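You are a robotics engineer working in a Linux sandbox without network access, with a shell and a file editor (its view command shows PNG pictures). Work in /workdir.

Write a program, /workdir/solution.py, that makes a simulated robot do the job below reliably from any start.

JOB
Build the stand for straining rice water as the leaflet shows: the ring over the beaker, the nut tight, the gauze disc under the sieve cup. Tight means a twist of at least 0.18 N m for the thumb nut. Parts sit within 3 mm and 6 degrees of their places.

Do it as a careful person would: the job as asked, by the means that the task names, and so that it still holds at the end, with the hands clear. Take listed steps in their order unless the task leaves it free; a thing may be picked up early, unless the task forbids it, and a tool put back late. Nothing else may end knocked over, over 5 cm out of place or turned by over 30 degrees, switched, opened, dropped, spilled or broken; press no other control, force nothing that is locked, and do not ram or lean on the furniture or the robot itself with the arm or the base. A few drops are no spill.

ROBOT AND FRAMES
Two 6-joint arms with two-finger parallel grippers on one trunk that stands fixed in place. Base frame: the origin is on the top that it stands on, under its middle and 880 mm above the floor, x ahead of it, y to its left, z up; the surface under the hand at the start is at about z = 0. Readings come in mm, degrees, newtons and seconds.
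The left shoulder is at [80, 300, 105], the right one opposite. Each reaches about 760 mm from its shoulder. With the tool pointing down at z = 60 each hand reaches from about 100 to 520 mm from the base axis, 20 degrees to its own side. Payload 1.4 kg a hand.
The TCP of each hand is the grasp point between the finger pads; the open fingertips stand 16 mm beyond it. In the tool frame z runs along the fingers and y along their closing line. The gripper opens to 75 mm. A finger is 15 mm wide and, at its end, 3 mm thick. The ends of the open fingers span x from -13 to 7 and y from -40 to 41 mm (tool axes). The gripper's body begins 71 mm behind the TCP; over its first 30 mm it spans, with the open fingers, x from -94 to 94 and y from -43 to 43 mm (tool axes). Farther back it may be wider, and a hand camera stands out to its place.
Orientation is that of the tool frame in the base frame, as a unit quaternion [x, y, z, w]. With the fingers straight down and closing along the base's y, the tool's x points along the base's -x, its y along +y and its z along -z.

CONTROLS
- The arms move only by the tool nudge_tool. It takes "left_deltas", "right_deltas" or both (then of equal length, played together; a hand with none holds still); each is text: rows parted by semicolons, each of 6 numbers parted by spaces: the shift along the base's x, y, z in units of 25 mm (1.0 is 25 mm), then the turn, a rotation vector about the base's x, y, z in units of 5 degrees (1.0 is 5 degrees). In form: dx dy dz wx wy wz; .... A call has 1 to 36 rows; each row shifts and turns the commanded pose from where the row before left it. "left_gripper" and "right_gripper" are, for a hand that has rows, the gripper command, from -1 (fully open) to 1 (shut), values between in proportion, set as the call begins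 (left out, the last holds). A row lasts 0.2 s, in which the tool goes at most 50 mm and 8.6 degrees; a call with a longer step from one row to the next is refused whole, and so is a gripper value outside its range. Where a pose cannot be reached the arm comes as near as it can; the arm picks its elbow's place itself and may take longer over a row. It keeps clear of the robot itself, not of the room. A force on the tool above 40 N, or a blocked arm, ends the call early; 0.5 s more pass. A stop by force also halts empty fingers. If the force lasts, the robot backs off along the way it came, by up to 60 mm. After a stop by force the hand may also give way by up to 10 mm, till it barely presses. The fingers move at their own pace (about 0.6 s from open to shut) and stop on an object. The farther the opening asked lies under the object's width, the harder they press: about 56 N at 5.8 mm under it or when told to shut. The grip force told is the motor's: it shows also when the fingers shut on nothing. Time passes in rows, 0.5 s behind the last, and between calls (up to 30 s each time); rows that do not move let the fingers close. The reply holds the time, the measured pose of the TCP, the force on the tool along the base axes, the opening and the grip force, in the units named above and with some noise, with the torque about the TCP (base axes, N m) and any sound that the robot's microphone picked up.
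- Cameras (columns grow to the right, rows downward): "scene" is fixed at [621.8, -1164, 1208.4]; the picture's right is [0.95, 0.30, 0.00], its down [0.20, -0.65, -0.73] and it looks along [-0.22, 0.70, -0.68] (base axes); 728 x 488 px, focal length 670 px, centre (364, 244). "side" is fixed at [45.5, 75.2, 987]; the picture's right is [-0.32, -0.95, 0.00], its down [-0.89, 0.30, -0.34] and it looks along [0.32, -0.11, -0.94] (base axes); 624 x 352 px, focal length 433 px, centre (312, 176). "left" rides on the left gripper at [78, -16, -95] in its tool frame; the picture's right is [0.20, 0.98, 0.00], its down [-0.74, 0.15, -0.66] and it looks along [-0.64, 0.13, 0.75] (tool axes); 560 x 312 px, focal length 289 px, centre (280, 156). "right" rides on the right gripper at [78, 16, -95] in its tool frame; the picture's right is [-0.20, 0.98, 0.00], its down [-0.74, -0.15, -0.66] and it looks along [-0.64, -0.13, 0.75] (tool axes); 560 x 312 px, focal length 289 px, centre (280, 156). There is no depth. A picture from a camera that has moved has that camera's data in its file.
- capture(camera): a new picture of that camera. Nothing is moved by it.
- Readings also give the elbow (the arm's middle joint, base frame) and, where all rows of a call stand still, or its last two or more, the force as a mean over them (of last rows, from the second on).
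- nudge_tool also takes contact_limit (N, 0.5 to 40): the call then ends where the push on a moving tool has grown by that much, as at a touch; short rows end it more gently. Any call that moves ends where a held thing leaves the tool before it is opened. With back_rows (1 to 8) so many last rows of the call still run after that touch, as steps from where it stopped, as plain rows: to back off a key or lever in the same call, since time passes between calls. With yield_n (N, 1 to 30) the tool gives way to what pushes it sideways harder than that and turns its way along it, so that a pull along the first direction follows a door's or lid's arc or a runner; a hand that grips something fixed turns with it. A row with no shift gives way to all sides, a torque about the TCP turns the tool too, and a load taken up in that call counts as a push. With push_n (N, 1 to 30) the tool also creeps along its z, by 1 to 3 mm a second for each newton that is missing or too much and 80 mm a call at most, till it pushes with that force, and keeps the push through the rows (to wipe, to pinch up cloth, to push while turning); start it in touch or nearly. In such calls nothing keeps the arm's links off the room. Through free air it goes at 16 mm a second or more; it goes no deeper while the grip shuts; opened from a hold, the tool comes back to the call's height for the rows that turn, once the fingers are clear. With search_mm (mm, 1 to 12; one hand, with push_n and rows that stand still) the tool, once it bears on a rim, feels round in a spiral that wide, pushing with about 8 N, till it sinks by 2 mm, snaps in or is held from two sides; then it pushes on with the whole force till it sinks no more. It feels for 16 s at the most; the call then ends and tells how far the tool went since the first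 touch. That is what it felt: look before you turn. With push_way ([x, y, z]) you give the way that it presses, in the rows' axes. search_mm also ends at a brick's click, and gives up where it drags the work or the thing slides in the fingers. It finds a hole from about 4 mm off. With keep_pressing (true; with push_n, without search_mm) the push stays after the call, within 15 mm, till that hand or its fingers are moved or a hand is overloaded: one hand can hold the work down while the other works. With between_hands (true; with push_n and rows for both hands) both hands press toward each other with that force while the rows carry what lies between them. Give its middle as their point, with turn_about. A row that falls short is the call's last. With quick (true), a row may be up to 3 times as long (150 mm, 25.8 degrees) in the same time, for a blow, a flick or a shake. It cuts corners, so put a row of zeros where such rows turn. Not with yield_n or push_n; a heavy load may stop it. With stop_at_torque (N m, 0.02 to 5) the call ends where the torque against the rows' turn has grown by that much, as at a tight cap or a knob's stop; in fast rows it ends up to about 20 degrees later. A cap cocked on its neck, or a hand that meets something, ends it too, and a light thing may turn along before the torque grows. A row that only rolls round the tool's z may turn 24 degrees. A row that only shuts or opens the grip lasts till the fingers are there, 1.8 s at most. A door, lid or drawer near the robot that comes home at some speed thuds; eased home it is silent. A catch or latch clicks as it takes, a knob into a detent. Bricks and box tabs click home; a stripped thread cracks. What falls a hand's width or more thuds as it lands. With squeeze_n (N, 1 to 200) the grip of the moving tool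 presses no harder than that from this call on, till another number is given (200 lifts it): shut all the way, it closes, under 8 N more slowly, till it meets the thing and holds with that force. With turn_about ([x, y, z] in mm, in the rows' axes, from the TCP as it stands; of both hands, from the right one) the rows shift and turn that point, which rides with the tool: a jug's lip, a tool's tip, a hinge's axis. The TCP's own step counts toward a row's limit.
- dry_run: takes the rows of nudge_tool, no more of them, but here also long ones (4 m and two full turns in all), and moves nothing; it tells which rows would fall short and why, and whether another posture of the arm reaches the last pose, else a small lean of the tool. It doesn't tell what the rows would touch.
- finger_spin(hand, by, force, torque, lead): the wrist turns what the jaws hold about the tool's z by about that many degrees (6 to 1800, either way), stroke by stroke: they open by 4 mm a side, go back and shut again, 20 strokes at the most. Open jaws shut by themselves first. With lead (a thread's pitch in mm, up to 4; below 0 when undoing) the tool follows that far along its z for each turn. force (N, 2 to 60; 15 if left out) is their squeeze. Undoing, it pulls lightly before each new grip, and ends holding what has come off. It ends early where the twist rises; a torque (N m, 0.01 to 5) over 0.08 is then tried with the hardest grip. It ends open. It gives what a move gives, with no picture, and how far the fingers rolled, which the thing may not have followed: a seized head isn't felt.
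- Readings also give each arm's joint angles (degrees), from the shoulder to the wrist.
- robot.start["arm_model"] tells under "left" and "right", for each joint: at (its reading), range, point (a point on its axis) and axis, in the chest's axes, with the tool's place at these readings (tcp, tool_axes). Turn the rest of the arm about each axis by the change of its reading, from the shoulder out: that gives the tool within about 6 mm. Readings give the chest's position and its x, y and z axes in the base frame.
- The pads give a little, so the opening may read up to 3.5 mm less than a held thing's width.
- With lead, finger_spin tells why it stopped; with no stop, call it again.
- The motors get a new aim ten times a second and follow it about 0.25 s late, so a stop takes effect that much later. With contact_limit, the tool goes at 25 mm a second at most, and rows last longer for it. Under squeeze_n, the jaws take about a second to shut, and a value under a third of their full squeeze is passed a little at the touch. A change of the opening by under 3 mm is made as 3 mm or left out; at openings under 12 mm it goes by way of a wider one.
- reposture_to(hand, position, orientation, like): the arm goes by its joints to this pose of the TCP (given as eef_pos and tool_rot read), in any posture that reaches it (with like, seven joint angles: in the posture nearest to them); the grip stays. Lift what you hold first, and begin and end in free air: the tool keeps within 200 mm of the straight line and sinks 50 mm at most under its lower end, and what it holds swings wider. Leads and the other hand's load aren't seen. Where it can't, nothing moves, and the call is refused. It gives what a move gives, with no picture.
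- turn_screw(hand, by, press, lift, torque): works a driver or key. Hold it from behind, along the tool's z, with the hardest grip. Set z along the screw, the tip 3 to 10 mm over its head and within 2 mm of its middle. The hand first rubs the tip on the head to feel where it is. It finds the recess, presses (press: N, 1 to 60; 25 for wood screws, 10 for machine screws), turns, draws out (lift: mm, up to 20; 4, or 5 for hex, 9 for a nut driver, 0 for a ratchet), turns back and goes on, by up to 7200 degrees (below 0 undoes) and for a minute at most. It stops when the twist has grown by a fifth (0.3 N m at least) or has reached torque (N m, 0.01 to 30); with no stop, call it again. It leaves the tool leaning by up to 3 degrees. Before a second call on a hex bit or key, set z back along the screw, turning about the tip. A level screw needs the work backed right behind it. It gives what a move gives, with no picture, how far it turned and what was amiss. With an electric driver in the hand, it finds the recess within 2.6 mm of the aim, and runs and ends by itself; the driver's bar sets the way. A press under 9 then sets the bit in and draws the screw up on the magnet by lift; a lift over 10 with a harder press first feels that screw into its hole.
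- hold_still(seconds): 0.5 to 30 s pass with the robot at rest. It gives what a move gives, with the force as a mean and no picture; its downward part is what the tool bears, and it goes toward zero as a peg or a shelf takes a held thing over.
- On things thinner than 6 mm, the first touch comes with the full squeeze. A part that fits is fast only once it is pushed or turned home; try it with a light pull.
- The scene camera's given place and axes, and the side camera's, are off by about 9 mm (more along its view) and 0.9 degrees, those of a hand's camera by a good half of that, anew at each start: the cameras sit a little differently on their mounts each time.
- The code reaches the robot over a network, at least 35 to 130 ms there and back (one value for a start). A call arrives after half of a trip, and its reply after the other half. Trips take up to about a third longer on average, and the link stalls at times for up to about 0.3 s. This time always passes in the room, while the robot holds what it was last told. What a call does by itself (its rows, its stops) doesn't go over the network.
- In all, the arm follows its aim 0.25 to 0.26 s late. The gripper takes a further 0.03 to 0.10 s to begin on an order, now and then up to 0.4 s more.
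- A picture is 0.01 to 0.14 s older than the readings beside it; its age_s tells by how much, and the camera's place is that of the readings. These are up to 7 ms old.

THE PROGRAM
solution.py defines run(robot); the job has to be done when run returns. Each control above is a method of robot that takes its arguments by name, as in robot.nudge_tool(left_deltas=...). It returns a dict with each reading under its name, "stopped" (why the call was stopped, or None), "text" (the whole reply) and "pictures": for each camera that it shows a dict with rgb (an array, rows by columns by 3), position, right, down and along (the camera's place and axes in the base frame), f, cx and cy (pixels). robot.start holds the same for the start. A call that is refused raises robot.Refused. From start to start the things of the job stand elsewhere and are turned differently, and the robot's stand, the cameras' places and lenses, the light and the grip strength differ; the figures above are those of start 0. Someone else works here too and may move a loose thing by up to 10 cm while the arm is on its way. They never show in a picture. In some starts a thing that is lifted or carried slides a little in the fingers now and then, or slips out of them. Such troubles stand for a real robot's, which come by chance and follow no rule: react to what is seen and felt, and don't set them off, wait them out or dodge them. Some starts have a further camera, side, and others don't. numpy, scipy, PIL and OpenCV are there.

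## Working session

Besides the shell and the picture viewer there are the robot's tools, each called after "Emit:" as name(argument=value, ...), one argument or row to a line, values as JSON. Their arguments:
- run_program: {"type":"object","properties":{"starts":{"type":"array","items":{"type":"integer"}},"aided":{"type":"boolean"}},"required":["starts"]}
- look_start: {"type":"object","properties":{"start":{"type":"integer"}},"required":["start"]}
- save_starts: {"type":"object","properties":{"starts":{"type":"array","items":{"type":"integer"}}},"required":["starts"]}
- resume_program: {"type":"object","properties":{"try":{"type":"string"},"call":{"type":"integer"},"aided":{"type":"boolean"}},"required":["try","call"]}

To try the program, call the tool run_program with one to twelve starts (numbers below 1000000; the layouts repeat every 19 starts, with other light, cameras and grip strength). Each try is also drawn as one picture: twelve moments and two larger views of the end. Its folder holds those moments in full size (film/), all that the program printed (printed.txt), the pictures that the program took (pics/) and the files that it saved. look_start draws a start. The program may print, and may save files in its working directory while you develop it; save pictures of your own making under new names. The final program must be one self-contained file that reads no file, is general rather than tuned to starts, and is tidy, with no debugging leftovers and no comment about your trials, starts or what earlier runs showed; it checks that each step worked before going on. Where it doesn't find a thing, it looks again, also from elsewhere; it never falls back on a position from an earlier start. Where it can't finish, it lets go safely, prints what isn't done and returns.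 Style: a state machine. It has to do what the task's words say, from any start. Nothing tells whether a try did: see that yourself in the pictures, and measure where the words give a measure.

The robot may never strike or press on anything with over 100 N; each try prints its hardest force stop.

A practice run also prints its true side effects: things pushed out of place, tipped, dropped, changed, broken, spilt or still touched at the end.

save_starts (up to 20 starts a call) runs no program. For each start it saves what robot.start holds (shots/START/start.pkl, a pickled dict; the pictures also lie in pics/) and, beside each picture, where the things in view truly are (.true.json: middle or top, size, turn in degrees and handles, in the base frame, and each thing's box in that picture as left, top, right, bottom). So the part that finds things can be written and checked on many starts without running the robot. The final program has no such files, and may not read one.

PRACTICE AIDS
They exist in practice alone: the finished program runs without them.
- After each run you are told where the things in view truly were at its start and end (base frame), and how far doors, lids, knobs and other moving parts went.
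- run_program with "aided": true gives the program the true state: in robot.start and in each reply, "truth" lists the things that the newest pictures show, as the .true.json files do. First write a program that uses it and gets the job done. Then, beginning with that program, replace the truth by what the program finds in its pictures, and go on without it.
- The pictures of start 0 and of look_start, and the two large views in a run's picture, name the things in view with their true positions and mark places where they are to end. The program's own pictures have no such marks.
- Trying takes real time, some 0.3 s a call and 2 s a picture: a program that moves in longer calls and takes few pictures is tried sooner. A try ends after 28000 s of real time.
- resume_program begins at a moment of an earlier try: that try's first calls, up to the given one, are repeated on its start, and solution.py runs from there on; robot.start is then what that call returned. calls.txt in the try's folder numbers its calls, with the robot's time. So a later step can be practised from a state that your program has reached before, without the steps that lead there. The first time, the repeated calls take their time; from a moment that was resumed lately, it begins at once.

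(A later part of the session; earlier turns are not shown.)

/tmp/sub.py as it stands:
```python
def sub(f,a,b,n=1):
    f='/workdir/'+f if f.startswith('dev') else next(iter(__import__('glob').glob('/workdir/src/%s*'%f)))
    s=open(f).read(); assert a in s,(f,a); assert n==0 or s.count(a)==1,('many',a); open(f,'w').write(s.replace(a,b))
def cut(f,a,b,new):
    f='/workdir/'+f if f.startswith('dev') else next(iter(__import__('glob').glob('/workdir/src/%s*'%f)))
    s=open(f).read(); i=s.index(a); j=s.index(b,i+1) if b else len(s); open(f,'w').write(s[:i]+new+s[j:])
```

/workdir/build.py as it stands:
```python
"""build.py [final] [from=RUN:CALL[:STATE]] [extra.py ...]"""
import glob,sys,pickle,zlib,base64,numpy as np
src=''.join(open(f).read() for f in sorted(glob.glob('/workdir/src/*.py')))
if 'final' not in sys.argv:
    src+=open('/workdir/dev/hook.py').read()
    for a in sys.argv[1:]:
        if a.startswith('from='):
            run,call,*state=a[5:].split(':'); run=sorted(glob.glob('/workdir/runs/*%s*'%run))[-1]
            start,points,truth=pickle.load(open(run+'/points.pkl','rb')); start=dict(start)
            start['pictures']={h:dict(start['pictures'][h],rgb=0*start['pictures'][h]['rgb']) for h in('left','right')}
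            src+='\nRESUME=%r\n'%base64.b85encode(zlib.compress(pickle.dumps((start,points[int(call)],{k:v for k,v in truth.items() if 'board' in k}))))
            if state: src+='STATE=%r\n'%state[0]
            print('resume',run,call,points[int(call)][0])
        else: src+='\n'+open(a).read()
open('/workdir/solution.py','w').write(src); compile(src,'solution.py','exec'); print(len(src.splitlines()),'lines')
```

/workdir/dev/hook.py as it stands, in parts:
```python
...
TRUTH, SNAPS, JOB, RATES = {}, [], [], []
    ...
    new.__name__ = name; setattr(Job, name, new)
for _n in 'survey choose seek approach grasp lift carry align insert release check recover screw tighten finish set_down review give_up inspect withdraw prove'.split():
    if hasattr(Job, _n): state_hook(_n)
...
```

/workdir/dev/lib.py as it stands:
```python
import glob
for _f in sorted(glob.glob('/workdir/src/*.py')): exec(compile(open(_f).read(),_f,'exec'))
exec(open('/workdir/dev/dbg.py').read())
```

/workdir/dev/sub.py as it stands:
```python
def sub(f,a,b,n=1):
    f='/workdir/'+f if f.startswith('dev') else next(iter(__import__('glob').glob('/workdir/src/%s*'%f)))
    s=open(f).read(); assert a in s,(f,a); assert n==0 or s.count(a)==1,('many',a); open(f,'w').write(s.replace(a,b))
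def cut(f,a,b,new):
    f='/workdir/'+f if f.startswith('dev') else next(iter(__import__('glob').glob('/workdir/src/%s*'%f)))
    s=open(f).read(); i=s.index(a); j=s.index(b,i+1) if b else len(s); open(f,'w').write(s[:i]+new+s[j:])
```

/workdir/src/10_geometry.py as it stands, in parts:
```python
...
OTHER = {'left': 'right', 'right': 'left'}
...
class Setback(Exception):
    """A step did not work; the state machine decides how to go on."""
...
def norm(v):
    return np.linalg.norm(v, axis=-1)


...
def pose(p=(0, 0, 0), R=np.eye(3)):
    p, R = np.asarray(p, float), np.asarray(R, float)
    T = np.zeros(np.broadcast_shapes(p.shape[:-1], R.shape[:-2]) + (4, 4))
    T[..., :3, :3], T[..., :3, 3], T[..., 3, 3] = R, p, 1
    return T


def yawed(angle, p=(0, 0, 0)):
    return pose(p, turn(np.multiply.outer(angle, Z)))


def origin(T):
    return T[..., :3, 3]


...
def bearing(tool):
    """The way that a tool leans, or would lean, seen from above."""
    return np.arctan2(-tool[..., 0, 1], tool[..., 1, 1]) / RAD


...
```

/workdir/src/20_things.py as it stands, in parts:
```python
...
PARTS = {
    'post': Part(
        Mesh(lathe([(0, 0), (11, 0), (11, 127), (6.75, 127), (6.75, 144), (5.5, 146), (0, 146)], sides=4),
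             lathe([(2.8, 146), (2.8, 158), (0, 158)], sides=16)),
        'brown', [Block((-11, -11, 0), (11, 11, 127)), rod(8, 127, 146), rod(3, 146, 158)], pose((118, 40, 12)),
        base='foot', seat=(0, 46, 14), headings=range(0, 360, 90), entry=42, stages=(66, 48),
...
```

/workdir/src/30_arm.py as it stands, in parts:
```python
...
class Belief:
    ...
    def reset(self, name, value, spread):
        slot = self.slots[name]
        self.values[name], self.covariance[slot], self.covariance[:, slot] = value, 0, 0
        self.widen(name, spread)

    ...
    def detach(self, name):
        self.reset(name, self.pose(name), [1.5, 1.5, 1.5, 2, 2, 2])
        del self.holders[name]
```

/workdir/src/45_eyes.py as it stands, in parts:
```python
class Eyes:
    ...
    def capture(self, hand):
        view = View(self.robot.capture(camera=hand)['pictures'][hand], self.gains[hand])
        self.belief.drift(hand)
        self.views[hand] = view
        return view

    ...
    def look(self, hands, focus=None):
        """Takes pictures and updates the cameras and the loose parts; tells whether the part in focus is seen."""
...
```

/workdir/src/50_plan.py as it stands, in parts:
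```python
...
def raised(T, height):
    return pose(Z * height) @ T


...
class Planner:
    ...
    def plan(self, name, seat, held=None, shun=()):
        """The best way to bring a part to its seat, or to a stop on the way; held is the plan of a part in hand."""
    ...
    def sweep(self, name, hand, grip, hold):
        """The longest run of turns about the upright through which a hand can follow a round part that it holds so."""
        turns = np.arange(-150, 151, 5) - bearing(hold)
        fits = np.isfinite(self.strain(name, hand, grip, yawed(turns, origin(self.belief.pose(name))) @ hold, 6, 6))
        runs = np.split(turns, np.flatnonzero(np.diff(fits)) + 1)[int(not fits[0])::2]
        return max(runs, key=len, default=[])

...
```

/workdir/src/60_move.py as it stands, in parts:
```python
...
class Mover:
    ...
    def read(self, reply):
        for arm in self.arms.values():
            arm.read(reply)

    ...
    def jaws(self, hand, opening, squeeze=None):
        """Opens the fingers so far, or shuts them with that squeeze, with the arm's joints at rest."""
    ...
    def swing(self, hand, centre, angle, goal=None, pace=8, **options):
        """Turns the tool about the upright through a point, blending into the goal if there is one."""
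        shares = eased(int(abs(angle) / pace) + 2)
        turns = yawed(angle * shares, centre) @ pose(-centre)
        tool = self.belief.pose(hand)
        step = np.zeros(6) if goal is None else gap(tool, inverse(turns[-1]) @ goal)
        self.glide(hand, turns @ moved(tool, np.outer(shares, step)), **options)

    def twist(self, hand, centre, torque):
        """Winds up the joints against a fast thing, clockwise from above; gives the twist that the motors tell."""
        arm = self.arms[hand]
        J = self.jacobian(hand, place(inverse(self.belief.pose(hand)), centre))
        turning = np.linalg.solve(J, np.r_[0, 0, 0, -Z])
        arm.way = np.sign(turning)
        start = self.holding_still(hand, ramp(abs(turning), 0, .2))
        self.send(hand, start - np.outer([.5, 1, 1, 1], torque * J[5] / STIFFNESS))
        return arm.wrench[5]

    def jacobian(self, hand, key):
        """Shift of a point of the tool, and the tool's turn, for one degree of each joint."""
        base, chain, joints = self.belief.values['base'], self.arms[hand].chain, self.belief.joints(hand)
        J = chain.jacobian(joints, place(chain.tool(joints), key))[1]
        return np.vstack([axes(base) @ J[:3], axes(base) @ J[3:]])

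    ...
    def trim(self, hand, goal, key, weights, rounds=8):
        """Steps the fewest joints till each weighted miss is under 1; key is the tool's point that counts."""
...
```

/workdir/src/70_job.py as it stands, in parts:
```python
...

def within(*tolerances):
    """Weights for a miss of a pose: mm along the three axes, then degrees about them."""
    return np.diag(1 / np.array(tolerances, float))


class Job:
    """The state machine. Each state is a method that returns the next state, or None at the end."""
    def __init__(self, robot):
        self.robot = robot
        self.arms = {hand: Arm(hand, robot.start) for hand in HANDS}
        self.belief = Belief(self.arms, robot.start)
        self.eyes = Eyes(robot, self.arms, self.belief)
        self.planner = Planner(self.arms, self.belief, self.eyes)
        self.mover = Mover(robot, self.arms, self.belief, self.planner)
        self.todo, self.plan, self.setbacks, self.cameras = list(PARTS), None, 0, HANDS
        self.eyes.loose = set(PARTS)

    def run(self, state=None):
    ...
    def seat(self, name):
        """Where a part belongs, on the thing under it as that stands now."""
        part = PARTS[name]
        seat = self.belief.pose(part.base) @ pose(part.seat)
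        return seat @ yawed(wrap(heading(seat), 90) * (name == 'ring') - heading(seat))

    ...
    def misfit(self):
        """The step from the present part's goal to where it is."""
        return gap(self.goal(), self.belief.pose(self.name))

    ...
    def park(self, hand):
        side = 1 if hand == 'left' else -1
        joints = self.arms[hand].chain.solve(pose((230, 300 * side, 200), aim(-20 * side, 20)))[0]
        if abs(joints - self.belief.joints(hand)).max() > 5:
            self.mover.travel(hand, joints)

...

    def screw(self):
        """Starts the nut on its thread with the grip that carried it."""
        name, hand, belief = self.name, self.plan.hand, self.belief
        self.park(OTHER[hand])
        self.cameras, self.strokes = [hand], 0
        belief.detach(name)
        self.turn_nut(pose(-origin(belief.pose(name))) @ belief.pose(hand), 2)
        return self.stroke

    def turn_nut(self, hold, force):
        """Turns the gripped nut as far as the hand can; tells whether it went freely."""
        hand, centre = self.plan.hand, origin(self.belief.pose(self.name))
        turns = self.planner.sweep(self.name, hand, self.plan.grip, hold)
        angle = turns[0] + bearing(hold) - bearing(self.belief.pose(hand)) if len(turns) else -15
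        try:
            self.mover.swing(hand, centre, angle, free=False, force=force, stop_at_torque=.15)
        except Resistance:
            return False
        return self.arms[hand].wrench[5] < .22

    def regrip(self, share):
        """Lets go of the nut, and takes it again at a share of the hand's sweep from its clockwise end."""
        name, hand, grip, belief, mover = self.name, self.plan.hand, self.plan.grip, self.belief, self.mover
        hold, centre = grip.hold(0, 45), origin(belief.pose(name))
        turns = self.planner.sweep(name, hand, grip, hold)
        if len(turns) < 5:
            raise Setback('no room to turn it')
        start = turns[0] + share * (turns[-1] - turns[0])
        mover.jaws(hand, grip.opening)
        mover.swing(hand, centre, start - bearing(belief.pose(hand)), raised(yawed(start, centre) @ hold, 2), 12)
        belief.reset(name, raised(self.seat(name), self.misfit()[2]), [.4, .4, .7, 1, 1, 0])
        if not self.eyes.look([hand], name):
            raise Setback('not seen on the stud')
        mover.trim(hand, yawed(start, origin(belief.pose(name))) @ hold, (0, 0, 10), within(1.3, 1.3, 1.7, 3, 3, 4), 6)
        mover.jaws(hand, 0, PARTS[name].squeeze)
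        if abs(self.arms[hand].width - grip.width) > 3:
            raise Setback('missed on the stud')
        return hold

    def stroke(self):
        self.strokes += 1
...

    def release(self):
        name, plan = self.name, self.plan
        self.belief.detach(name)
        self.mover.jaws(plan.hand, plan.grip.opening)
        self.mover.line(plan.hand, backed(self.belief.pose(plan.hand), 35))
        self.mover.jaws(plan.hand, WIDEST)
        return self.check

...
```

```bash
cd /workdir && ls; ls dev; ls tries 2>/dev/null | tail; ls tries/015* | head -30; ./L 015 125 160 200
```

```text
L
build.py
dev
pics
runs
shots
solution.py
src
start0
tools_sum.py
v
BA005.pkl
T005.pkl
base.py
crop.py
dbg.py
fake.py
hook.py
joints.py
kin.py
lags.py
lib.py
model0.py
mont.py
plan1.py
plantest.py
replay.py
rz.py
show.py
sub.py
t1.py
t10.py
t11.py
t12.py
t2.py
t3.py
t4.py
t5.py
t6.py
t7.py
t8.py
t9.py
vis0.py
125 jaws l (0, 30) 27.1
126 swing -125 to -99.6 tcp [0.09 0.41 8.32] F [-3.4 0.2 0.4] T [0 0 0.03] lag [-0.53 1.96 -1.9 2.19 -0.52 -1.46] w 26.9
128 jaws l (48,) 47.9
129 swing 125 to 24.7 tcp [0.59 -1.17 12.95] F [-1.8 2.9 -2.3] T [-0.02 0.02 -0.01] lag [0.5 1.67 -1.79 2.13 0.94 1.8] w 47.9
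130 look l nut True at [20.3 45.2 173.8 0.4 0.1 0] TRUE [20 45 182] t1 y-166.0 err [0.3 0.1 -0.2] t0 | fix=0.55 nut=0.45(1.5)
136 trim False 6 [-1.5 0.9 -4.5 -0.3 -0.4 0.7]
137 jaws l (0, 30) 26.9
138 STOPPED stopped in row 24 (left hand): the torque grew by the amount asked; the commanded pose is now the measured one
139 == tighten ['nut'] t=620.0
140 jaws l (48,) 47.7
141 swing 62 to -25.5 tcp [-0.52 -2.8 12.61] F [-1.8 2.7 -2] T [-0.06 -0.05 -0.1] lag [0.4 0.62 -0.77 1.18 1.47 1.59] w 47.7
142 look l nut True at [20.3 45.2 173.3 0.5 0 0] TRUE [20 45 181] t1 y81.0 err [0.3 0.1 0.3] t0 | fix=0.47 nut=0.49(1.6)
145 trim True 3 [1 -0.2 -1.1 0.9 0.7 0.5]
146 jaws l (0, 30) 26.7
147 jaws l (0, 56) 26.5
149 look l nut True at [20.5 45.2 173.3 0.5 0.1 0] TRUE [21 45 181] t1 y80.0 err [-0.5 0.1 0.3] t0 | fix=0.48 nut=0.46(1.5)
151 look l nut True at [20.6 45.2 173.3 0.5 0.1 0] TRUE [21 45 181] t0 y80.0 err [-0.3 0.1 0.3] t0 | fix=0.48 nut=0.46(1.5)
153 look l nut True at [20.7 45.1 173.3 0.4 0 0] TRUE [21 45 181] t1 y79.0 err [-0.3 0.1 0.3] t0 | fix=0.47 nut=0.47(1.6)
155 look l nut True at [20.7 45 173.4 0.4 -0.1 0] TRUE [21 45 181] t1 y78.0 err [-0.3 -0.1 0.4] t0 | fix=0.46 nut=0.47(1.6)
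157 look l nut True at [20.8 44.7 173.5 0.4 -0.2 0] TRUE [21 44 181] t1 y77.0 err [-0.2 0.7 0.5] t0 | fix=0.47 nut=0.47(1.6)
159 look l nut True at [20.8 44.7 173.5 0.5 -0.2 0] TRUE [21 44 181] t1 y75.0 err [-0.2 0.6 0.5] t1 | fix=0.45 nut=0.48(1.6)ls: cannot access 'tries/015*': No such file or directory
```

```bash
cd /workdir && ls runs; ls runs/015*; cat runs/015*/printed.txt | cut -c1-220 | tail -25; python3 - <<'E'
import pickle,glob
calls,sn=pickle.load(open(glob.glob('/workdir/runs/015*')[0]+'/calls.pkl','rb'))
print(calls[138][2]['text'][-700:])
print(calls[138][1])
E
```

```text
003_start6
004_start25
005_start25
006_start25
007_start25
008_start25
008_start3
009_start25
009_start3
010_start25
011_start25
012_start25
013_start25
014_start25
015_start25
calls.pkl
calls.txt
film
film.png
log.txt
pics
points.pkl
printed.txt
solution.py
0.1 0.05 [ 1.6 -1.6  1.4  0.1  0.1  0.1] -24.90482888060498 80.0 -90.0 -90.0
0.15 0.05 [ 0.3 -1.5  1.2  0.1  0.1  0.1] -25.479703891309875 80.0 -91.0 -90.0
0.2 0.08 [ 0.3 -2.2  2.4  0.1  0.1  0.1] -26.42507481791771 79.0 -91.0 -90.0
0.25 0.08 [-0.3 -0.8  1.3  0.   0.   0.1] -27.570866232426912 78.0 -90.0 -90.0
0.3 0.06 [-0.5 -1.1  3.  -0.1  0.   0.1] -28.801755616226963 77.0 -90.0 -90.0
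0.3 0.12 [ 0.5  0.4  2.4 -0.1  0.1  0.1] -29.908402177946947 75.0 -90.0 -90.0
0.3 0.08 [ 0.4 -0.4  1.5 -0.1  0.1  0.1] -30.92061909448188 74.0 -90.0 -90.0
0.4 0.05 [ 1.7  0.   1.7 -0.1  0.   0.1] -32.191744295152795 73.0 -90.0 -90.0
0.4 0.12 [ 0.9 -0.3  2.  -0.2  0.   0.1] -33.45233005726693 72.0 -90.0 -90.0
0.5 0.05 [ 0.4  1.   1.3 -0.2  0.   0.1] -35.3972354845598 70.0 -90.0 -90.0
0.6 0.12 [ 0.   1.8  2.2 -0.3  0.1  0.1] -37.47094370924652 68.0 -90.0 -90.0
0.7 0.09 [ 0.2  1.7  1.4 -0.3  0.1  0.1] -39.544563729127034 66.0 -90.0 -90.0
0.8 0.1 [-1.2  1.9  0.9 -0.4  0.1  0.1] -42.28829500421806 63.0 -90.0 -90.0
0.9 0.12 [-1.   3.5  0.4 -0.4  0.   0.1] -45.33121405260685 60.0 -90.0 -90.0
1 0.09 [-0.4  3.   0.4 -0.4  0.1  0.1] -48.68834410133861 56.0 -90.0 -90.0
calls 178 pictures 32 cpu 8
: 26.9
left_grip_force: 26.0
left_joint angles: [24.4, 18.6, 0.0, 74.2, 62.6, 48.6, -50.7]
left_elbow: [154.9, 257.0, 355.0]
right_eef_pos: [232.7, -299.7, 200.5]
right_tool_rot: [-0.192, 0.964, 0.032, 0.183]
right_force: [1.2, -0.2, -0.7]
right_wrist_torque: [0.01, 0.04, 0.01]
right_gripper_width: 74.8
right_grip_force: 0.1
right_joint angles: [-2.3, -27.5, 0.0, 107.5, 80.2, 81.6, -23.3]
right_elbow: [-41.8, -296.0, 339.1]
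left joints allow a turn about the tool's z of: [70.0, -170.0]
chest position: [-0.2, 0.0, 105.2]
chest axes: [[1.0, 0.0, 0.0], [0.0, 1.0, 0.0], [0.0, 0.0, 1.0]]
stopped in row 24 (left hand): the torque grew by the amount asked; the commanded pose is now the measured one
{'left_deltas': '-0.04961 0.50190 -0.02604 0.12908 0.21480 -0.27707; 0.10415 -0.05858 0.10171 -0.12286 -0.21409 -0.63493; -0.03410 -0.00806 -0.01659 0.01791 -0.05411 -1.10210; -0.00582 0.04153 -0.01720 0.02226 -0.07295 -1.43759; -0.00515 0.02401 -0.01444 0.00213 -0.00705 -0.86485; 0.00135 0.02878 -0.00008 0.01756 -0.07965 -0.88335; -0.00322 0.02957 -0.01478 0.00281 -0.00116 -0.98705; 0.00420 0.03143 0.00584 0.01028 -0.09160 -1.00737; 0.00183 0.03212 -0.01265 0.00567 0.00152 -1.07761; 0.00770 0.03205 0.01269 -0.00369 -0.09522 -1.09392; 0.00920 0.03090 -0.00769 0.01115 -0.00153 -1.13420; 0.01287 0.03050 0.02052 -0.02199 -0.09211 -1.14154; 0.10747 -0.03581 -0.23717 0.18406 0.25606 -1.15424; 0.11084 -0.02900 -0.21104 0.08359 0.20810 -1.14915; 0.03659 0.02068 0.01402 -0.04321 0.01457 -1.13465; 0.04188 0.01841 0.04249 -0.12380 -0.04342 -1.11687; -0.06314 0.07292 0.03629 0.00239 0.06855 -1.07654; -0.06135 0.06352 0.06832 -0.09838 0.03595 -1.04833; 0.03466 0.00997 0.00319 -0.03247 0.00440 -0.97952; 0.03805 0.00176 0.02346 -0.12148 -0.01528 -0.94807; 0.03560 0.00418 0.00170 -0.02855 -0.00460 -0.84760; 0.03437 -0.00366 0.01495 -0.10064 -0.01173 -0.82042; 0.06000 -0.00647 0.00589 -0.10067 -0.01911 -1.35540; 0.04479 -0.00869 -0.00193 -0.07122 -0.01573 -1.00012; 0.02701 -0.00684 -0.00460 -0.04225 -0.01024 -0.61317; 0.00891 -0.00252 -0.00224 -0.01401 -0.00352 -0.20664', 'stop_at_torque': 0.15}
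```

```bash
cd /workdir && tail -42 runs/015*/calls.txt | head -6 | cut -c1-150; wc -l runs/015*/calls.txt; cat > dev/x_tight.py <<'E'
def tighten(self):
    hand = self.plan.hand
    for k in range(4):
        self.regrip(1)
        self.mover.jaws(hand, 0, 56)
        for i in range(14):
            self.mover.swing(hand, origin(self.belief.pose(self.name)), -8, pace=3, free=False)
            self.eyes.capture(hand)
            w = self.arms[hand].wrench
            print('%d %.0f' % (len(self.robot.calls) - 1, bearing(self.belief.pose(hand))), w[:3], (w[3:] * 100).round(), TRUTH['thumb nut']['yaw'], TRUTH['square post']['yaw'], TRUTH['stand foot']['yaw'], self.arms[hand].width)
            if w[5] > 1.1: return None
Job.tighten = tighten
E
python3 build.py from=015:139 dev/x_tight.py
```

```text
311 610.1 s nudge_tool
312 611.7 s nudge_tool
313 619.2 s nudge_tool
314 620.0 s reposture_to
315 621.1 s nudge_tool
316 624.1 s nudge_tool
352 runs/015_start25/calls.txt
resume /workdir/runs/015_start25 139 tighten
1862 lines
```

Emit:
resume_program(
  try="015_start25",
  call=314,
  aided=true,
)

```text
start 25: the program ran to its end; ended at 724 s after 111 calls; force stops 0; side effects: ss nut is still touched; picture: runs/016_start25/film.png
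truly, at the start (base frame, mm): square post middle [503.0, 35.0, 91.0], turned -90.0 degrees; measuring beaker middle [260.0, 138.0, 55.0], turned 158.0 degrees; ring arm middle [285.0, -5.0, 30.0], turned -90.0 degrees; filter cone middle [490.0, 150.0, 60.0], turned -90.0 degrees; gauze disc middle [386.0, 133.0, 21.0], turned -54.0 degrees; sieve cup middle [415.0, -157.0, 29.0], turned 0.0 degrees; sieve lid middle [285.0, -157.0, 28.0], turned -90.0 degrees; thumb nut middle [524.0, -59.0, 20.0], turned -45.0 degrees; saucepan middle [353.0, -321.0, 42.0], turned -175.0 degrees; kitchen scale middle [290.0, 315.0, 9.0], turned -88.0 degrees; kitchen scale tare button middle [206.0, 257.0, 19.0], slid to -0.0 (shut 0.0, open 2.0); plastic jar middle [455.0, 488.0, 309.0], turned -90.0 degrees; steel bowl middle [325.0, -565.0, 26.0], turned -90.0 degrees; stand foot middle [405.0, -5.0, 40.0], turned -90.0 degrees; strainer parts board middle [385.0, -5.0, 35.0], turned -90.0 degrees; strainer leaflet middle [664.0, 85.0, 133.0], turned -92.0 degrees
truly, at the end (base frame, mm): square post middle [401.0, 54.0, 105.0], turned -107.0 degrees; measuring beaker middle [379.0, -15.0, 69.0], turned 139.0 degrees; ring arm middle [385.0, 7.0, 162.0], turned -108.0 degrees; filter cone middle [490.0, 150.0, 60.0], turned -90.0 degrees; gauze disc middle [386.0, 133.0, 21.0], turned -54.0 degrees; sieve cup middle [415.0, -157.0, 29.0], turned 0.0 degrees; sieve lid middle [285.0, -157.0, 28.0], turned -90.0 degrees; thumb nut middle [400.0, 54.0, 181.0], turned -99.0 degrees; stand foot middle [388.0, 11.0, 40.0], turned -107.0 degrees; strainer parts board middle [385.0, -5.0, 35.0], turned -90.0 degrees; saucepan middle [353.0, -321.0, 42.0], turned -175.0 degrees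; strainer leaflet middle [664.0, 85.0, 133.0], turned -92.0 degrees; steel bowl middle [325.0, -565.0, 26.0], turned -90.0 degrees; kitchen scale middle [290.0, 315.0, 9.0], turned -88.0 degrees; steel tumbler middle [485.0, -635.0, 48.0], turned -90.0 degrees
truly, parts that move: kitchen scale tare button slides from 0 (shut) to 2 (open) mm: -0 at the start, -0 to -0 on the way, -0 at the end
1.2] [-1. -8.  9.] 58.0 -91.0 -90.0 26.9
15 -5 [ 1.7 -2.2  2. ] [9. 9. 8.] 50.0 -91.0 -90.0 26.9
17 -13 [ 1.  -1.9  1.9] [8. 8. 8.] 42.0 -91.0 -90.0 26.9
19 -21 [ 1.4 -2.5  2.7] [8. 9. 7.] 34.0 -91.0 -90.0 26.9
21 -28 [ 0.9 -2.9  2. ] [ 2.  5. 10.] 27.0 -91.0 -90.0 26.9
23 -36 [ 1.4 -2.9  0.1] [-1. -1.  7.] 19.0 -91.0 -90.0 26.9
25 -44 [-1.7 -0.1  0.4] [ -8. -11.   5.] 11.0 -90.0 -90.0 26.9
27 -52 [-2.9  0.   0. ] [-4. -6.  6.] 4.0 -90.0 -90.0 26.9
29 -59 [-2.3  0.5 -0.4] [ -7. -10.   6.] -4.0 -90.0 -90.0 26.9
31 -67 [-3.4  0.6 -0.5] [-3. -4.  7.] -12.0 -90.0 -90.0 26.9
33 -75 [-3.1  0.4  0.2] [ -4. -14.  12.] -20.0 -90.0 -90.0 26.9
35 -83 [-3.   0.4  0. ] [  1. -12.   8.] -28.0 -90.0 -90.0 26.9
46 18 [ 1.6 -3.   2. ] [ 7. 13. 13.] -36.0 -91.0 -90.0 26.7
48 11 [ 1.6 -3.   1.4] [13.  8. 16.] -43.0 -91.0 -90.0 26.7
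50 3 [ 1.1 -4.   1. ] [11.  4. 29.] -50.0 -92.0 -90.0 26.7
52 -4 [ 1.4 -2.6  2.5] [20.  4. 30.] -52.0 -92.0 -90.0 26.2
54 -11 [ 0.2 -4.1  2.2] [22.  5. 38.] -57.0 -92.0 -90.0 26.2
56 -17 [-0.3 -3.6  1.6] [18.  0. 48.] -63.0 -92.0 -90.0 26.2
58 -24 [-1.1 -3.3  1.5] [26. -3. 56.] -68.0 -92.0 -90.0 26.2
60 -29 [-0.5 -2.7  2.4] [30. -1. 62.] -72.0 -92.0 -90.0 26.5
62 -35 [-4.  -0.4  0.4] [ 29. -15.  60.] -75.0 -93.0 -91.0 26.7
64 -41 [-4.2 -0.8 -0.5] [ 22. -12.  54.] -76.0 -93.0 -91.0 27.1
66 -48 [-2.8 -0.5  0.1] [ 16. -11.  42.] -76.0 -93.0 -91.0 27.3
68 -55 [-3.4  0.   0.6] [ 15. -17.  15.] -75.0 -91.0 -91.0 26.7
70 -62 [-4.2 -1.7  0. ] [ 18. -26.  39.] -75.0 -92.0 -91.0 26.2
72 -68 [-4.6 -1.4  0.3] [ 15. -22.  55.] -77.0 -93.0 -91.0 26.5
81 20 [ 0.9 -3.9  2.7] [13.  7. 63.] -78.0 -93.0 -91.0 26.7
83 13 [-0.1 -3.5  1.7] [16. 11. 45.] -79.0 -93.0 -91.0 27.1
85 6 [ 1.1 -4.2  1.8] [22. 12. 27.] -78.0 -93.0 -91.0 26.9
87 -2 [ 1.  -3.3  1.9] [27.  7. 35.] -79.0 -93.0 -91.0 26.2
89 -8 [ 0.1 -3.9  3. ] [38. 13. 71.] -80.0 -93.0 -91.0 26.5
91 -14 [-0.6 -4.4  3.7] [45.  4. 70.] -84.0 -97.0 -95.0 26.7
93 -20 [ 0.7 -4.   3.4] [30.  8. 53.] -85.0 -97.0 -95.0 27.1
95 -27 [ 1.8 -3.8  2.4] [18.  4. 39.] -85.0 -97.0 -95.0 27.1
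97 -34 [-5.2  0.9 -2.3] [11. -6. 24.] -85.0 -96.0 -95.0 26.7
99 -40 [-4.2 -0.8 -1.2] [ 19. -17.  55.] -86.0 -97.0 -95.0 26.5
101 -47 [-4.2 -0.1 -1.1] [ 28. -24.  64.] -90.0 -101.0 -99.0 26.7
103 -52 [-5.4 -0.4 -0.8] [ 29. -31.  68.] -95.0 -105.0 -104.0 26.7
105 -58 [-5.5 -1.2 -0.7] [ 28. -31.  74.] -99.0 -108.0 -107.0 26.9
107 -64 [-4.3 -0.6 -1.5] [ 14. -23.  59.] -99.0 -108.0 -107.0 27.1
nut: not seen on the stud
calls 112 pictures 46 cpu 2
```

```bash
cd /workdir && python3 - <<'E'
exec(open('/workdir/dev/sub.py').read())
cut('60','    def twist(','    def jacobian(','')
cut('70','    def screw(self)','    def release(self)','''    def screw(self):
        """Starts the nut on its thread with the grip that carried it."""
        name, hand, belief = self.name, self.plan.hand, self.belief
        self.park(OTHER[hand])
        self.cameras, self.heights = [hand], []
        belief.detach(name)
        turns = self.planner.sweep(name, hand, self.plan.grip, pose(-origin(belief.pose(name))) @ belief.pose(hand))
        self.spin(min(turns, default=-15), 2)
        return self.stroke

    def spin(self, angle, force):
        """Turns the gripped nut briskly; tells whether it went freely."""
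        hand, centre = self.plan.hand, origin(self.belief.pose(self.name))
        try:
            self.mover.swing(hand, centre, angle, free=False, force=force, stop_at_torque=.15)
        except Resistance:
            return False
        return self.arms[hand].wrench[5] < SNUG

    def regrip(self, squeeze):
        """Lets go of the nut and takes it again as far back as the hand can; gives the turn that it has before it."""
        name, hand, grip, belief, mover = self.name, self.plan.hand, self.plan.grip, self.belief, self.mover
        hold, centre = grip.hold(0, 45), origin(belief.pose(name))
        turns = self.planner.sweep(name, hand, grip, hold)
        if len(turns) < 5:
            raise Setback('no room to turn it')
        mover.jaws(hand, grip.opening)
        start = raised(yawed(turns[-1], centre) @ hold, 2)
        mover.swing(hand, centre, turns[-1] - bearing(belief.pose(hand)), start, 12)
        belief.reset(name, raised(self.seat(name), self.misfit()[2]), [.4, .4, .7, 1, 1, 0])
        if not self.eyes.look([hand], name) or norm(self.misfit()[:2]) > 4:
            raise Setback('not seen on the stud')
        self.heights.append(self.misfit()[2])
        if len(self.heights) > 9 and self.heights[-10] - self.heights[-1] < 1:
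            raise Setback('does not run down the thread')
        start = yawed(turns[-1], origin(belief.pose(name))) @ hold
        mover.trim(hand, start, (0, 0, 10), within(1.3, 1.3, 1.7, 3, 3, 4), 6)
        mover.jaws(hand, 0, squeeze)
        if abs(self.arms[hand].width - grip.width) > 3:
            raise Setback('missed on the stud')
        return turns[0] - bearing(belief.pose(hand))

    def stroke(self):
        """Runs the nut down by one sweep of the hand."""
        return self.stroke if self.spin(self.regrip(PARTS[self.name].squeeze), 1) else self.tighten

    def tighten(self):
        """Turns the nut on in short steps with a hard grip, till the twist shows that it is tight."""
        hand, arm = self.plan.hand, self.arms[self.plan.hand]
        for _ in range(int(-self.regrip(56) / 7)):
            self.mover.swing(hand, origin(self.belief.pose(self.name)), -7, pace=3, free=False)
            if arm.wrench[5] > TIGHT:
                return self.release
        return self.tighten if arm.wrench[5] > SNUG else self.stroke

''')
sub('70','''def within(''','''SNUG, TIGHT = .18, .42      # N m as the motors tell it, which is up to 0.15 more than the nut gets


def within(''')
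sub('70','''        self.belief.detach(name)
        self.mover.jaws(plan.hand, plan.grip.opening)''','''        if name in self.belief.holders:
            self.belief.detach(name)
        self.mover.jaws(plan.hand, plan.grip.opening)''')
sub('dev/hook.py',"screw tighten","screw stroke tighten")
E
python3 build.py from=015:139 && grep -n "heights" src/70*
```

```text
resume /workdir/runs/015_start25 139 tighten
1845 lines
225:        self.cameras, self.heights = [hand], []
253:        self.heights.append(self.misfit()[2])
254:        if len(self.heights) > 9 and self.heights[-10] - self.heights[-1] < 1:
```

```bash
cd /workdir && python3 - <<'E'
exec(open('/workdir/dev/sub.py').read())
sub('70',"        self.eyes.loose = set(PARTS)\n","        self.eyes.loose, self.heights = set(PARTS), []\n")
E
python3 build.py from=015:139
```

```text
resume /workdir/runs/015_start25 139 tighten
1845 lines
```

Emit:
resume_program(
  try="015_start25",
  call=314,
  aided=true,
)

```text
start 25: the program ran to its end; ended at 808 s after 121 calls; force stops 0; side effects: ss gauze is still touched; picture: runs/017_start25/film.png
truly, at the start (base frame, mm): square post middle [503.0, 35.0, 91.0], turned -90.0 degrees; measuring beaker middle [260.0, 138.0, 55.0], turned 158.0 degrees; ring arm middle [285.0, -5.0, 30.0], turned -90.0 degrees; filter cone middle [490.0, 150.0, 60.0], turned -90.0 degrees; gauze disc middle [386.0, 133.0, 21.0], turned -54.0 degrees; sieve cup middle [415.0, -157.0, 29.0], turned 0.0 degrees; sieve lid middle [285.0, -157.0, 28.0], turned -90.0 degrees; thumb nut middle [524.0, -59.0, 20.0], turned -45.0 degrees; saucepan middle [353.0, -321.0, 42.0], turned -175.0 degrees; kitchen scale middle [290.0, 315.0, 9.0], turned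 -88.0 degrees; kitchen scale tare button middle [206.0, 257.0, 19.0], slid to -0.0 (shut 0.0, open 2.0); plastic jar middle [455.0, 488.0, 309.0], turned -90.0 degrees; steel bowl middle [325.0, -565.0, 26.0], turned -90.0 degrees; stand foot middle [405.0, -5.0, 40.0], turned -90.0 degrees; strainer parts board middle [385.0, -5.0, 35.0], turned -90.0 degrees; strainer leaflet middle [664.0, 85.0, 133.0], turned -92.0 degrees
truly, at the end (base frame, mm): square post middle [406.0, 41.0, 105.0], turned -90.0 degrees; measuring beaker middle [404.0, -33.0, 69.0], turned 156.0 degrees; ring arm middle [405.0, -9.0, 162.0], turned -91.0 degrees; filter cone middle [405.0, -35.0, 152.0], turned -103.0 degrees; gauze disc middle [405.0, -36.0, 175.0], turned -55.0 degrees; sieve cup middle [415.0, -157.0, 29.0], turned 0.0 degrees; sieve lid middle [285.0, -157.0, 28.0], turned -90.0 degrees; thumb nut middle [405.0, 40.0, 181.0], turned -65.0 degrees; stand foot middle [405.0, -5.0, 40.0], turned -90.0 degrees; strainer parts board middle [385.0, -5.0, 35.0], turned -90.0 degrees; strainer leaflet middle [664.0, 85.0, 133.0], turned -92.0 degrees; saucepan middle [353.0, -321.0, 42.0], turned -175.0 degrees; kitchen scale tare button middle [206.0, 257.0, 19.0], slid to -0.0 (shut 0.0, open 2.0); kitchen scale middle [290.0, 315.0, 9.0], turned -88.0 degrees; plastic jar middle [455.0, 488.0, 309.0], turned -90.0 degrees
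truly, parts that move: kitchen scale tare button slides from 0 (shut) to 2 (open) mm: -0 at the start, -0 to -0 on the way, -0 at the end
nut True [-0.1 -0.1 -0.8  0.2  0.1 -0. ]
cone True [-1.   1.4  0.1 -0.1  0.  -0.2]
disc: not seen in the hand
calls 122 pictures 26 cpu 15
```

```bash
cd /workdir && ./L 017 20 130 190
```

```text
 20 swing -7 to -69.9 tcp [2.7 0.86 9.11] F [-3.8 0.3 0.1] T [-0.06 -0.16 0.09] lag [-0.67 1.25 -1.54 1.61 -0.99 -1.09] w 26.9
 21 swing -7 to -76.9 tcp [2.32 1.1 9.21] F [-3.5 0.6 0] T [0.02 -0.1 0.06] lag [-0.61 1.66 -1.97 1.8 -0.98 -0.95] w 26.9
 22 swing -7 to -84.2 tcp [2.69 0.68 8.79] F [-3.5 0.9 -0.2] T [0.02 -0.19 0.05] lag [-0.54 1.24 -1.45 1.45 -0.68 -0.76] w 26.9
 23 swing -7 to -91.3 tcp [2.93 0.07 8.76] F [-4.8 -0.7 1.2] T [0.03 -0.21 0.12] lag [-0.71 1.36 -1.3 1.38 -1.08 -0.98] w 26.9
 23 == stroke ['nut'] t=653.4
 25 jaws l (48,) 47.9
 26 swing 117 to 24.6 tcp [2.47 -1.73 12.96] F [-2.7 4 -2.1] T [-0.02 0.02 -0.03] lag [0.66 1.3 -1.26 2.2 1.06 2.21] w 47.9
 27 look l nut True at [20.3 44.9 172.7 0.5 0.2 0] TRUE [20 45 181] t1 y-36.0 err [0.3 -0.2 -0.3] t1 | fix=0.44 nut=0.45(1.5)
 29 trim True 2 [-0.2 -0.6 0 -0.5 1.2 0.2]
 30 jaws l (0, 30) 27.1
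 31 STOPPED stopped in row 5 (left hand): the torque grew by the amount asked; the commanded pose is now the measured one
 32 == tighten ['nut'] t=667.5
 33 jaws l (48,) 48.1
 34 swing 14 to 24.9 tcp [-0.3 0.91 12.98] F [-0.8 3.9 -2.6] T [-0.05 -0.01 -0.01] lag [0.6 1.68 -1.76 1.76 0.92 1.65] w 48.1
 35 look l nut True at [20.3 45.3 172.4 0.2 0.2 0] TRUE [20 46 181] t0 y-50.0 err [0.3 -0.7 -0.6] t0 | fix=0.40 nut=0.48(1.6)
 36 trim True 1 [-0.6 0 0.1 0.3 0.5 0.2]
 37 jaws l (0, 56) 26.2
 38 swing -7 to 19.3 tcp [-0.97 1.18 10.73] F [1.8 -3.1 2.3] T [0.07 0.15 0.36] lag [-0.56 -1.88 1.11 -2.04 -1.17 -2.47] w 26.2
 39 swing -7 to 13.5 tcp [-0.85 2.04 10.77] F [0.3 -3.4 3.4] T [0.18 0.16 0.42] lag [-0.64 -1.7 0.94 -1.82 -1.32 -2.48] w 26.2
 40 swing -7 to 7.8 tcp [-0.62 2.13 11.04] F [-0.7 -4.3 3.2] T [0.26 0.17 0.52] lag [-0.85 -1.88 1.29 -2.08 -1.77 -2.7] w 26.2
 40 == release ['nut'] t=677.4
 42 jaws l (48,) 48.3
 43 line l off [-0.2 0.3 -0.6 0.2 0.3 0.3] F [-1.5 2.9 -3.1] w 48.3
 45 jaws l (75,) 75.0
 45 == check ['nut'] t=683.6
 46 look l nut True at [20.7 45.2 172.5 0.3 0.3 0] TRUE [21 45 181] t1 y-65.0 err [-0.3 0.1 -0.5] t0 | fix=0.41 nut=0.48(1.6)
 46 route l 3 to [-158 306 201] [-2 -27 107 81 83 -21]
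 47 == choose ['cone'] t=690.2
 47 plan left pitch 40 bearing -31 > -45 
 47 == approach ['cone'] t=690.2
 47 route l 3 to [69 132 141] [23 9 98 33 84 -7]
 49 look l cone True at [104.3 154.9 14.4 0 -0.1 -1.4] TRUE [105 155 60] t0 y-90.0 err [-0.8 -0.1 0.4] t0 | fix=0.52 cone=0.56(1.7)
 49 == grasp ['cone'] t=695.6
 51 jaws l (26,) 26.2
 52 line l off [1 -1 -0.3 0 -0.3 -0.1] F [-0.1 0.4 1.2] w 26.2
 52 trim True 0 [1 -1 -0.3 0 -0.3 -0.1]
 53 look l cone True at [104.5 155 14.4 0 -0.2 -1.7] TRUE [105 155 60] t0 y-90.0 err [-0.7 0.1 0.4] t0 | fix=0.55 cone=0.57(1.7)
 54 line l off [-0.3 -0.7 -0.9 0 0.2 -0.3] F [-0.2 0.4 1.3] w 26.2
 54 trim True 0 [-0.3 -0.8 -0.9 0 0.2 -0.3]
 56 jaws l (0, 25) 4.6
 56 == lift ['cone'] t=705.5
 57 line l off [-2.2 1.5 -1.5 0.4 0.7 0] F [-2.7 1 -3.4] w 4.6
 58 look l cone True misfit [79.6 183.6 -22.8 0 0.8 13.1] slip [0.2 -1 -1.2 0 0.6 0] TRUE [101 155 129] t2 y-90.0 err [0 0.3 -0.2] t1 | fix=0.50 cone=0.50(1.5)
 58 == carry ['cone'] t=708.9
 58 plan left pitch 41 bearing -32 > -45 
 58 route l 3 to [-9 -52 265] [50 29 41 70 93 3]
 59 route r 2 to [-15 -131 187] [11 -7 108 46 43 -48]
 60 == align ['cone'] t=719.1
 62 look rl cone True misfit [-3.2 0.1 68.5 0.7 1 -0.3] slip [0.3 -0.4 0.1 0.4 0.1 0.1] TRUE [18 -30 220] t2 y-103.0 err [-0.1 1 0.6] t2 | fix=0.51 fix=0.50 cone=0.48(1.5)
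 63 line l off [-1.3 0.8 -2.6 0.7 0.4 0.3] F [2.8 -1.6 1.3] w 4.6
 63 trim True 0 [-1.7 1.4 -0.5 0.7 0.4 0.3]
 65 look rl cone True misfit [-2.5 2.2 29 0.8 0.3 0.3] slip [0.4 -0.4 0.1 0.3 0.2 0] TRUE [18 -27 181] t2 y-103.0 err [-0.1 0.1 0.2] t1 | fix=0.48 fix=0.52 cone=0.50(1.5)
 66 line l off [-1.3 -0.7 -3 0.4 0.6 -0.2] F [3.6 -3.8 1.9] w 4.6
 68 trim True 2 [0 0.2 -0.2 0.7 0.1 -0.4]
 70 look rl cone True misfit [-1.5 1 13.8 0.5 0.1 -0.5] slip [0.4 -0.5 0.1 0.4 0.1 0] TRUE [18 -28 166] t1 y-103.0 err [0.7 0 0] t1 | fix=0.50 fix=0.43 cone=0.48(1.5)
 70 == insert ['cone'] t=727.3
 72 dip/press ((9.783438214065512), 3) [-1.6 0.6 3.9 1.4 0.9 -0.5]
 73 line l off [-0.5 -0.6 1 -0.1 0 0.1] F [2.2 -2.8 2.9] w 4.6
 75 dip/press (3,) [-2.3 -0.7 -0.3 -0.3 -0.1 -0.1]
 77 look rl cone True misfit [-1 0.4 0.2 -0.2 0 0] slip [0.4 -0.4 0 0.4 0.1 0.1] TRUE [19 -28 152] t1 y-103.0 err [-0.5 -0.3 0.3] t0 | fix=0.49 fix=0.55 cone=0.57(1.7)
 77 == release ['cone'] t=733.5
 78 jaws l (26,) 25.6
 79 line l off [0.3 -0.4 3.1 -0.2 -0.2 -0.2] F [1.1 -0.7 -1.5] w 25.6
 81 jaws l (75,) 75.0
 81 == check ['cone'] t=739.2
 83 look rl cone True at [18.7 -27.1 106.2 0.5 -0.1 -15.2] TRUE [19 -28 152] t1 y-103.0 err [-0.4 0.5 0.2] t0 | fix=0.51 fix=0.50 cone=0.61(1.8)
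 83 route l 3 to [-158 306 202] [-2 -27 107 81 83 -21]
 84 route r 2 to [-149 -294 201] [-2 -27 107 81 83 -21]
 85 == choose ['disc'] t=749.2
 85 plan right pitch 30 bearing 45 > 45 
 85 == approach ['disc'] t=749.2
 85 route r 4 to [-10 127 74] [54 40 64 46 95 9]
 88 look r disc True at [0.9 138.2 12.2 0.1 0 -0.2] TRUE [1 138 21] t0 y-54.0 err [-0.2 0.2 0.2] t0 | fix=0.66 disc=0.62(2.1)
 88 == grasp ['disc'] t=761.6
 90 jaws r (30,) 29.6
 91 line r off [1.5 0.1 -1 0.1 -0.1 0.2] F [2 -0.2 2.1] w 29.6
 91 trim True 0 [1.5 0.1 -1 0.1 -0.1 0.2]
 92 look r disc True at [0.9 138.1 12.2 0.2 0 -0.4] TRUE [1 138 21] t0 y-54.0 err [-0.1 0.1 0.2] t0 | fix=0.59 disc=0.55(1.8)
 93 line r off [1.1 -0.1 -2.4 -0.1 0.2 0.2] F [0.1 0.7 1.2] w 29.6
 97 trim True 4 [0.8 0.9 2 0.5 0.2 0.4]
 98 jaws r (0, 25) 10.7
 98 == lift ['disc'] t=775.6
 99 line r off [2.3 1.2 10.9 1.4 -1.1 0] F [-1.6 -1.5 -1.8] w 10.7
100 look r disc True misfit [-15.3 169.7 -116.8 0.6 0.2 -0.6] slip [0.9 -0.2 0.9 0.6 1.4 0.5] TRUE [2 141 57] t2 y-54.0 err [1.2 0.8 -0.1] t1 | fix=0.51 disc=0.53(1.8)
100 == carry ['disc'] t=777.9
100 plan right pitch 31 bearing 45 > 46 
100 route r 4 to [14 -32 243] [36 21 56 72 85 -7]
101 route l 3 to [-59 90 278] [35 3 69 76 75 -22]
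102 == align ['disc'] t=789.7
104 look lr disc True misfit [2.6 -1 47.1 -0.7 1.5 0.3] slip [0.5 0.1 -0.9 -0.4 0.3 0.3] TRUE [20 -31 221] t1 y-53.0 err [1.5 1.5 -0.3] t1 | fix=0.51 fix=0.47 disc=0.47(1.6)
105 line r off [1.5 -0.3 -0.9 0.1 0.2 0.1] F [4 1.4 2.2] w 10.7
110 trim True 5 [0.5 -0.2 0.6 0.4 0.6 0.2]
112 look lr disc True misfit [-0.3 -1.7 40.4 0.5 0.6 0.2] slip [0.7 0.1 -1.1 -0.7 0.3 0.4] TRUE [17 -31 214] t2 y-54.0 err [1.5 0.4 0] t2 | fix=0.51 fix=0.48 disc=0.49(1.6)
112 == insert ['disc'] t=797.7
115 dip/press ((10.893097958190083), 1.5) [1.8 -0.1 27.9 -0.4 2 0.3]
116 line r off [1.1 0.3 0.7 0.5 0.3 -0.2] F [3.1 1.7 2] w 10.5
117 line r off [1.5 -0.8 1.5 0.1 -0.2 0] F [3.7 1.4 1.7] w 10.5
119 dip/press (1.5,) [2.1 -1.6 1.9 0.2 -0.2 -0.2]
121 look lr disc False misfit [1.4 -0.5 2.1 -0.1 -0.6 -0.1] slip [0.7 0.1 -1.1 -0.7 0.3 0.4] TRUE [20 -31 175] t2 y-55.0 err [0.9 0.9 0.6] t1 | fix=0.52 fix=0.54 disc=0.30(0.0) disc=0.37(0.0
121 == recover ['disc'] t=807.6
```

View /workdir/runs/017_start25/film.png

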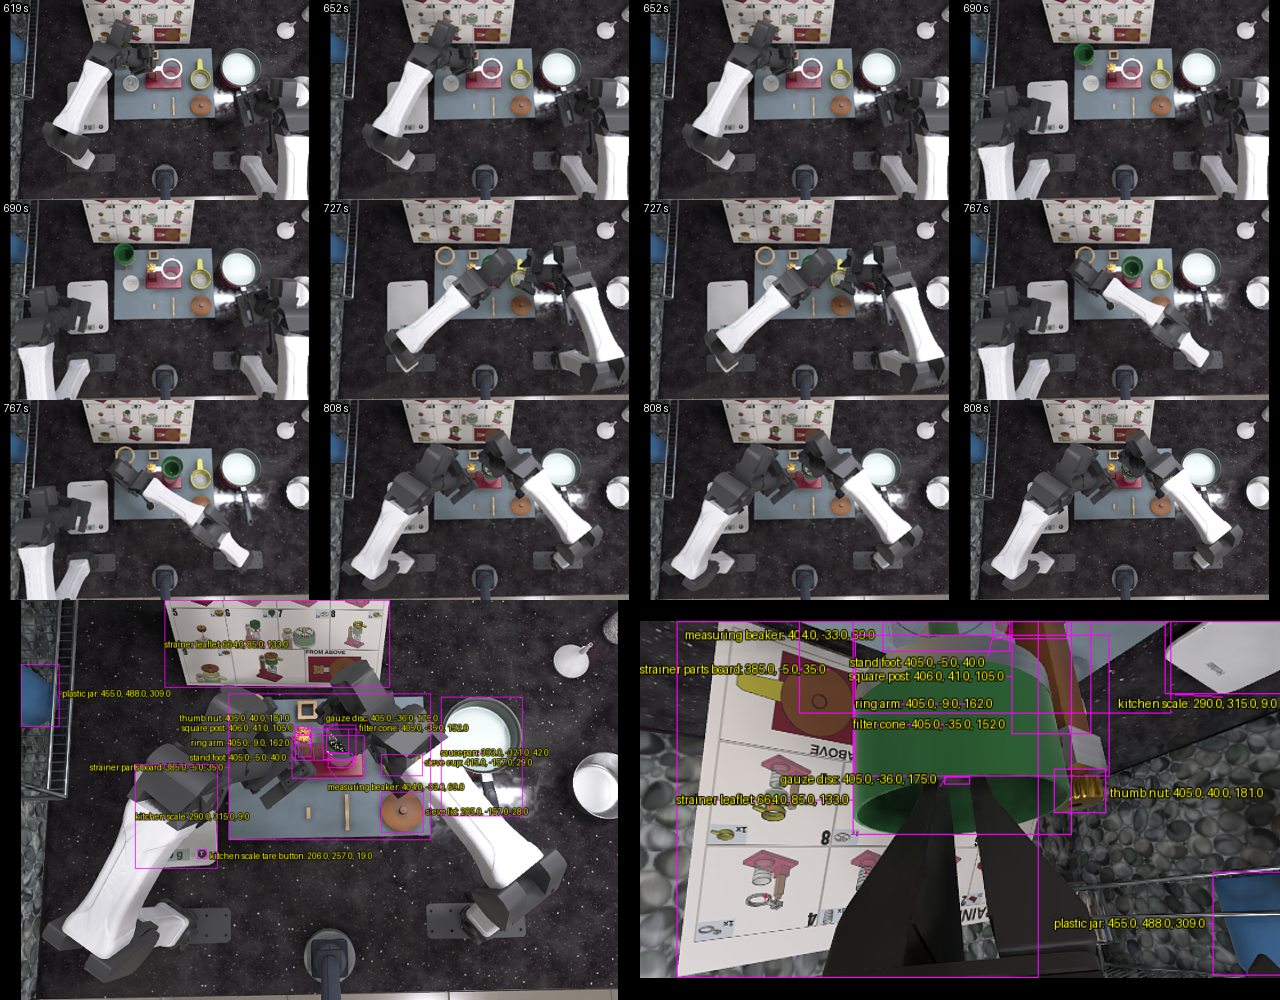

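```bash
cd /workdir && python3 dev/show.py 017 121l 121r 112l 112r
```

```text
(no output)
```

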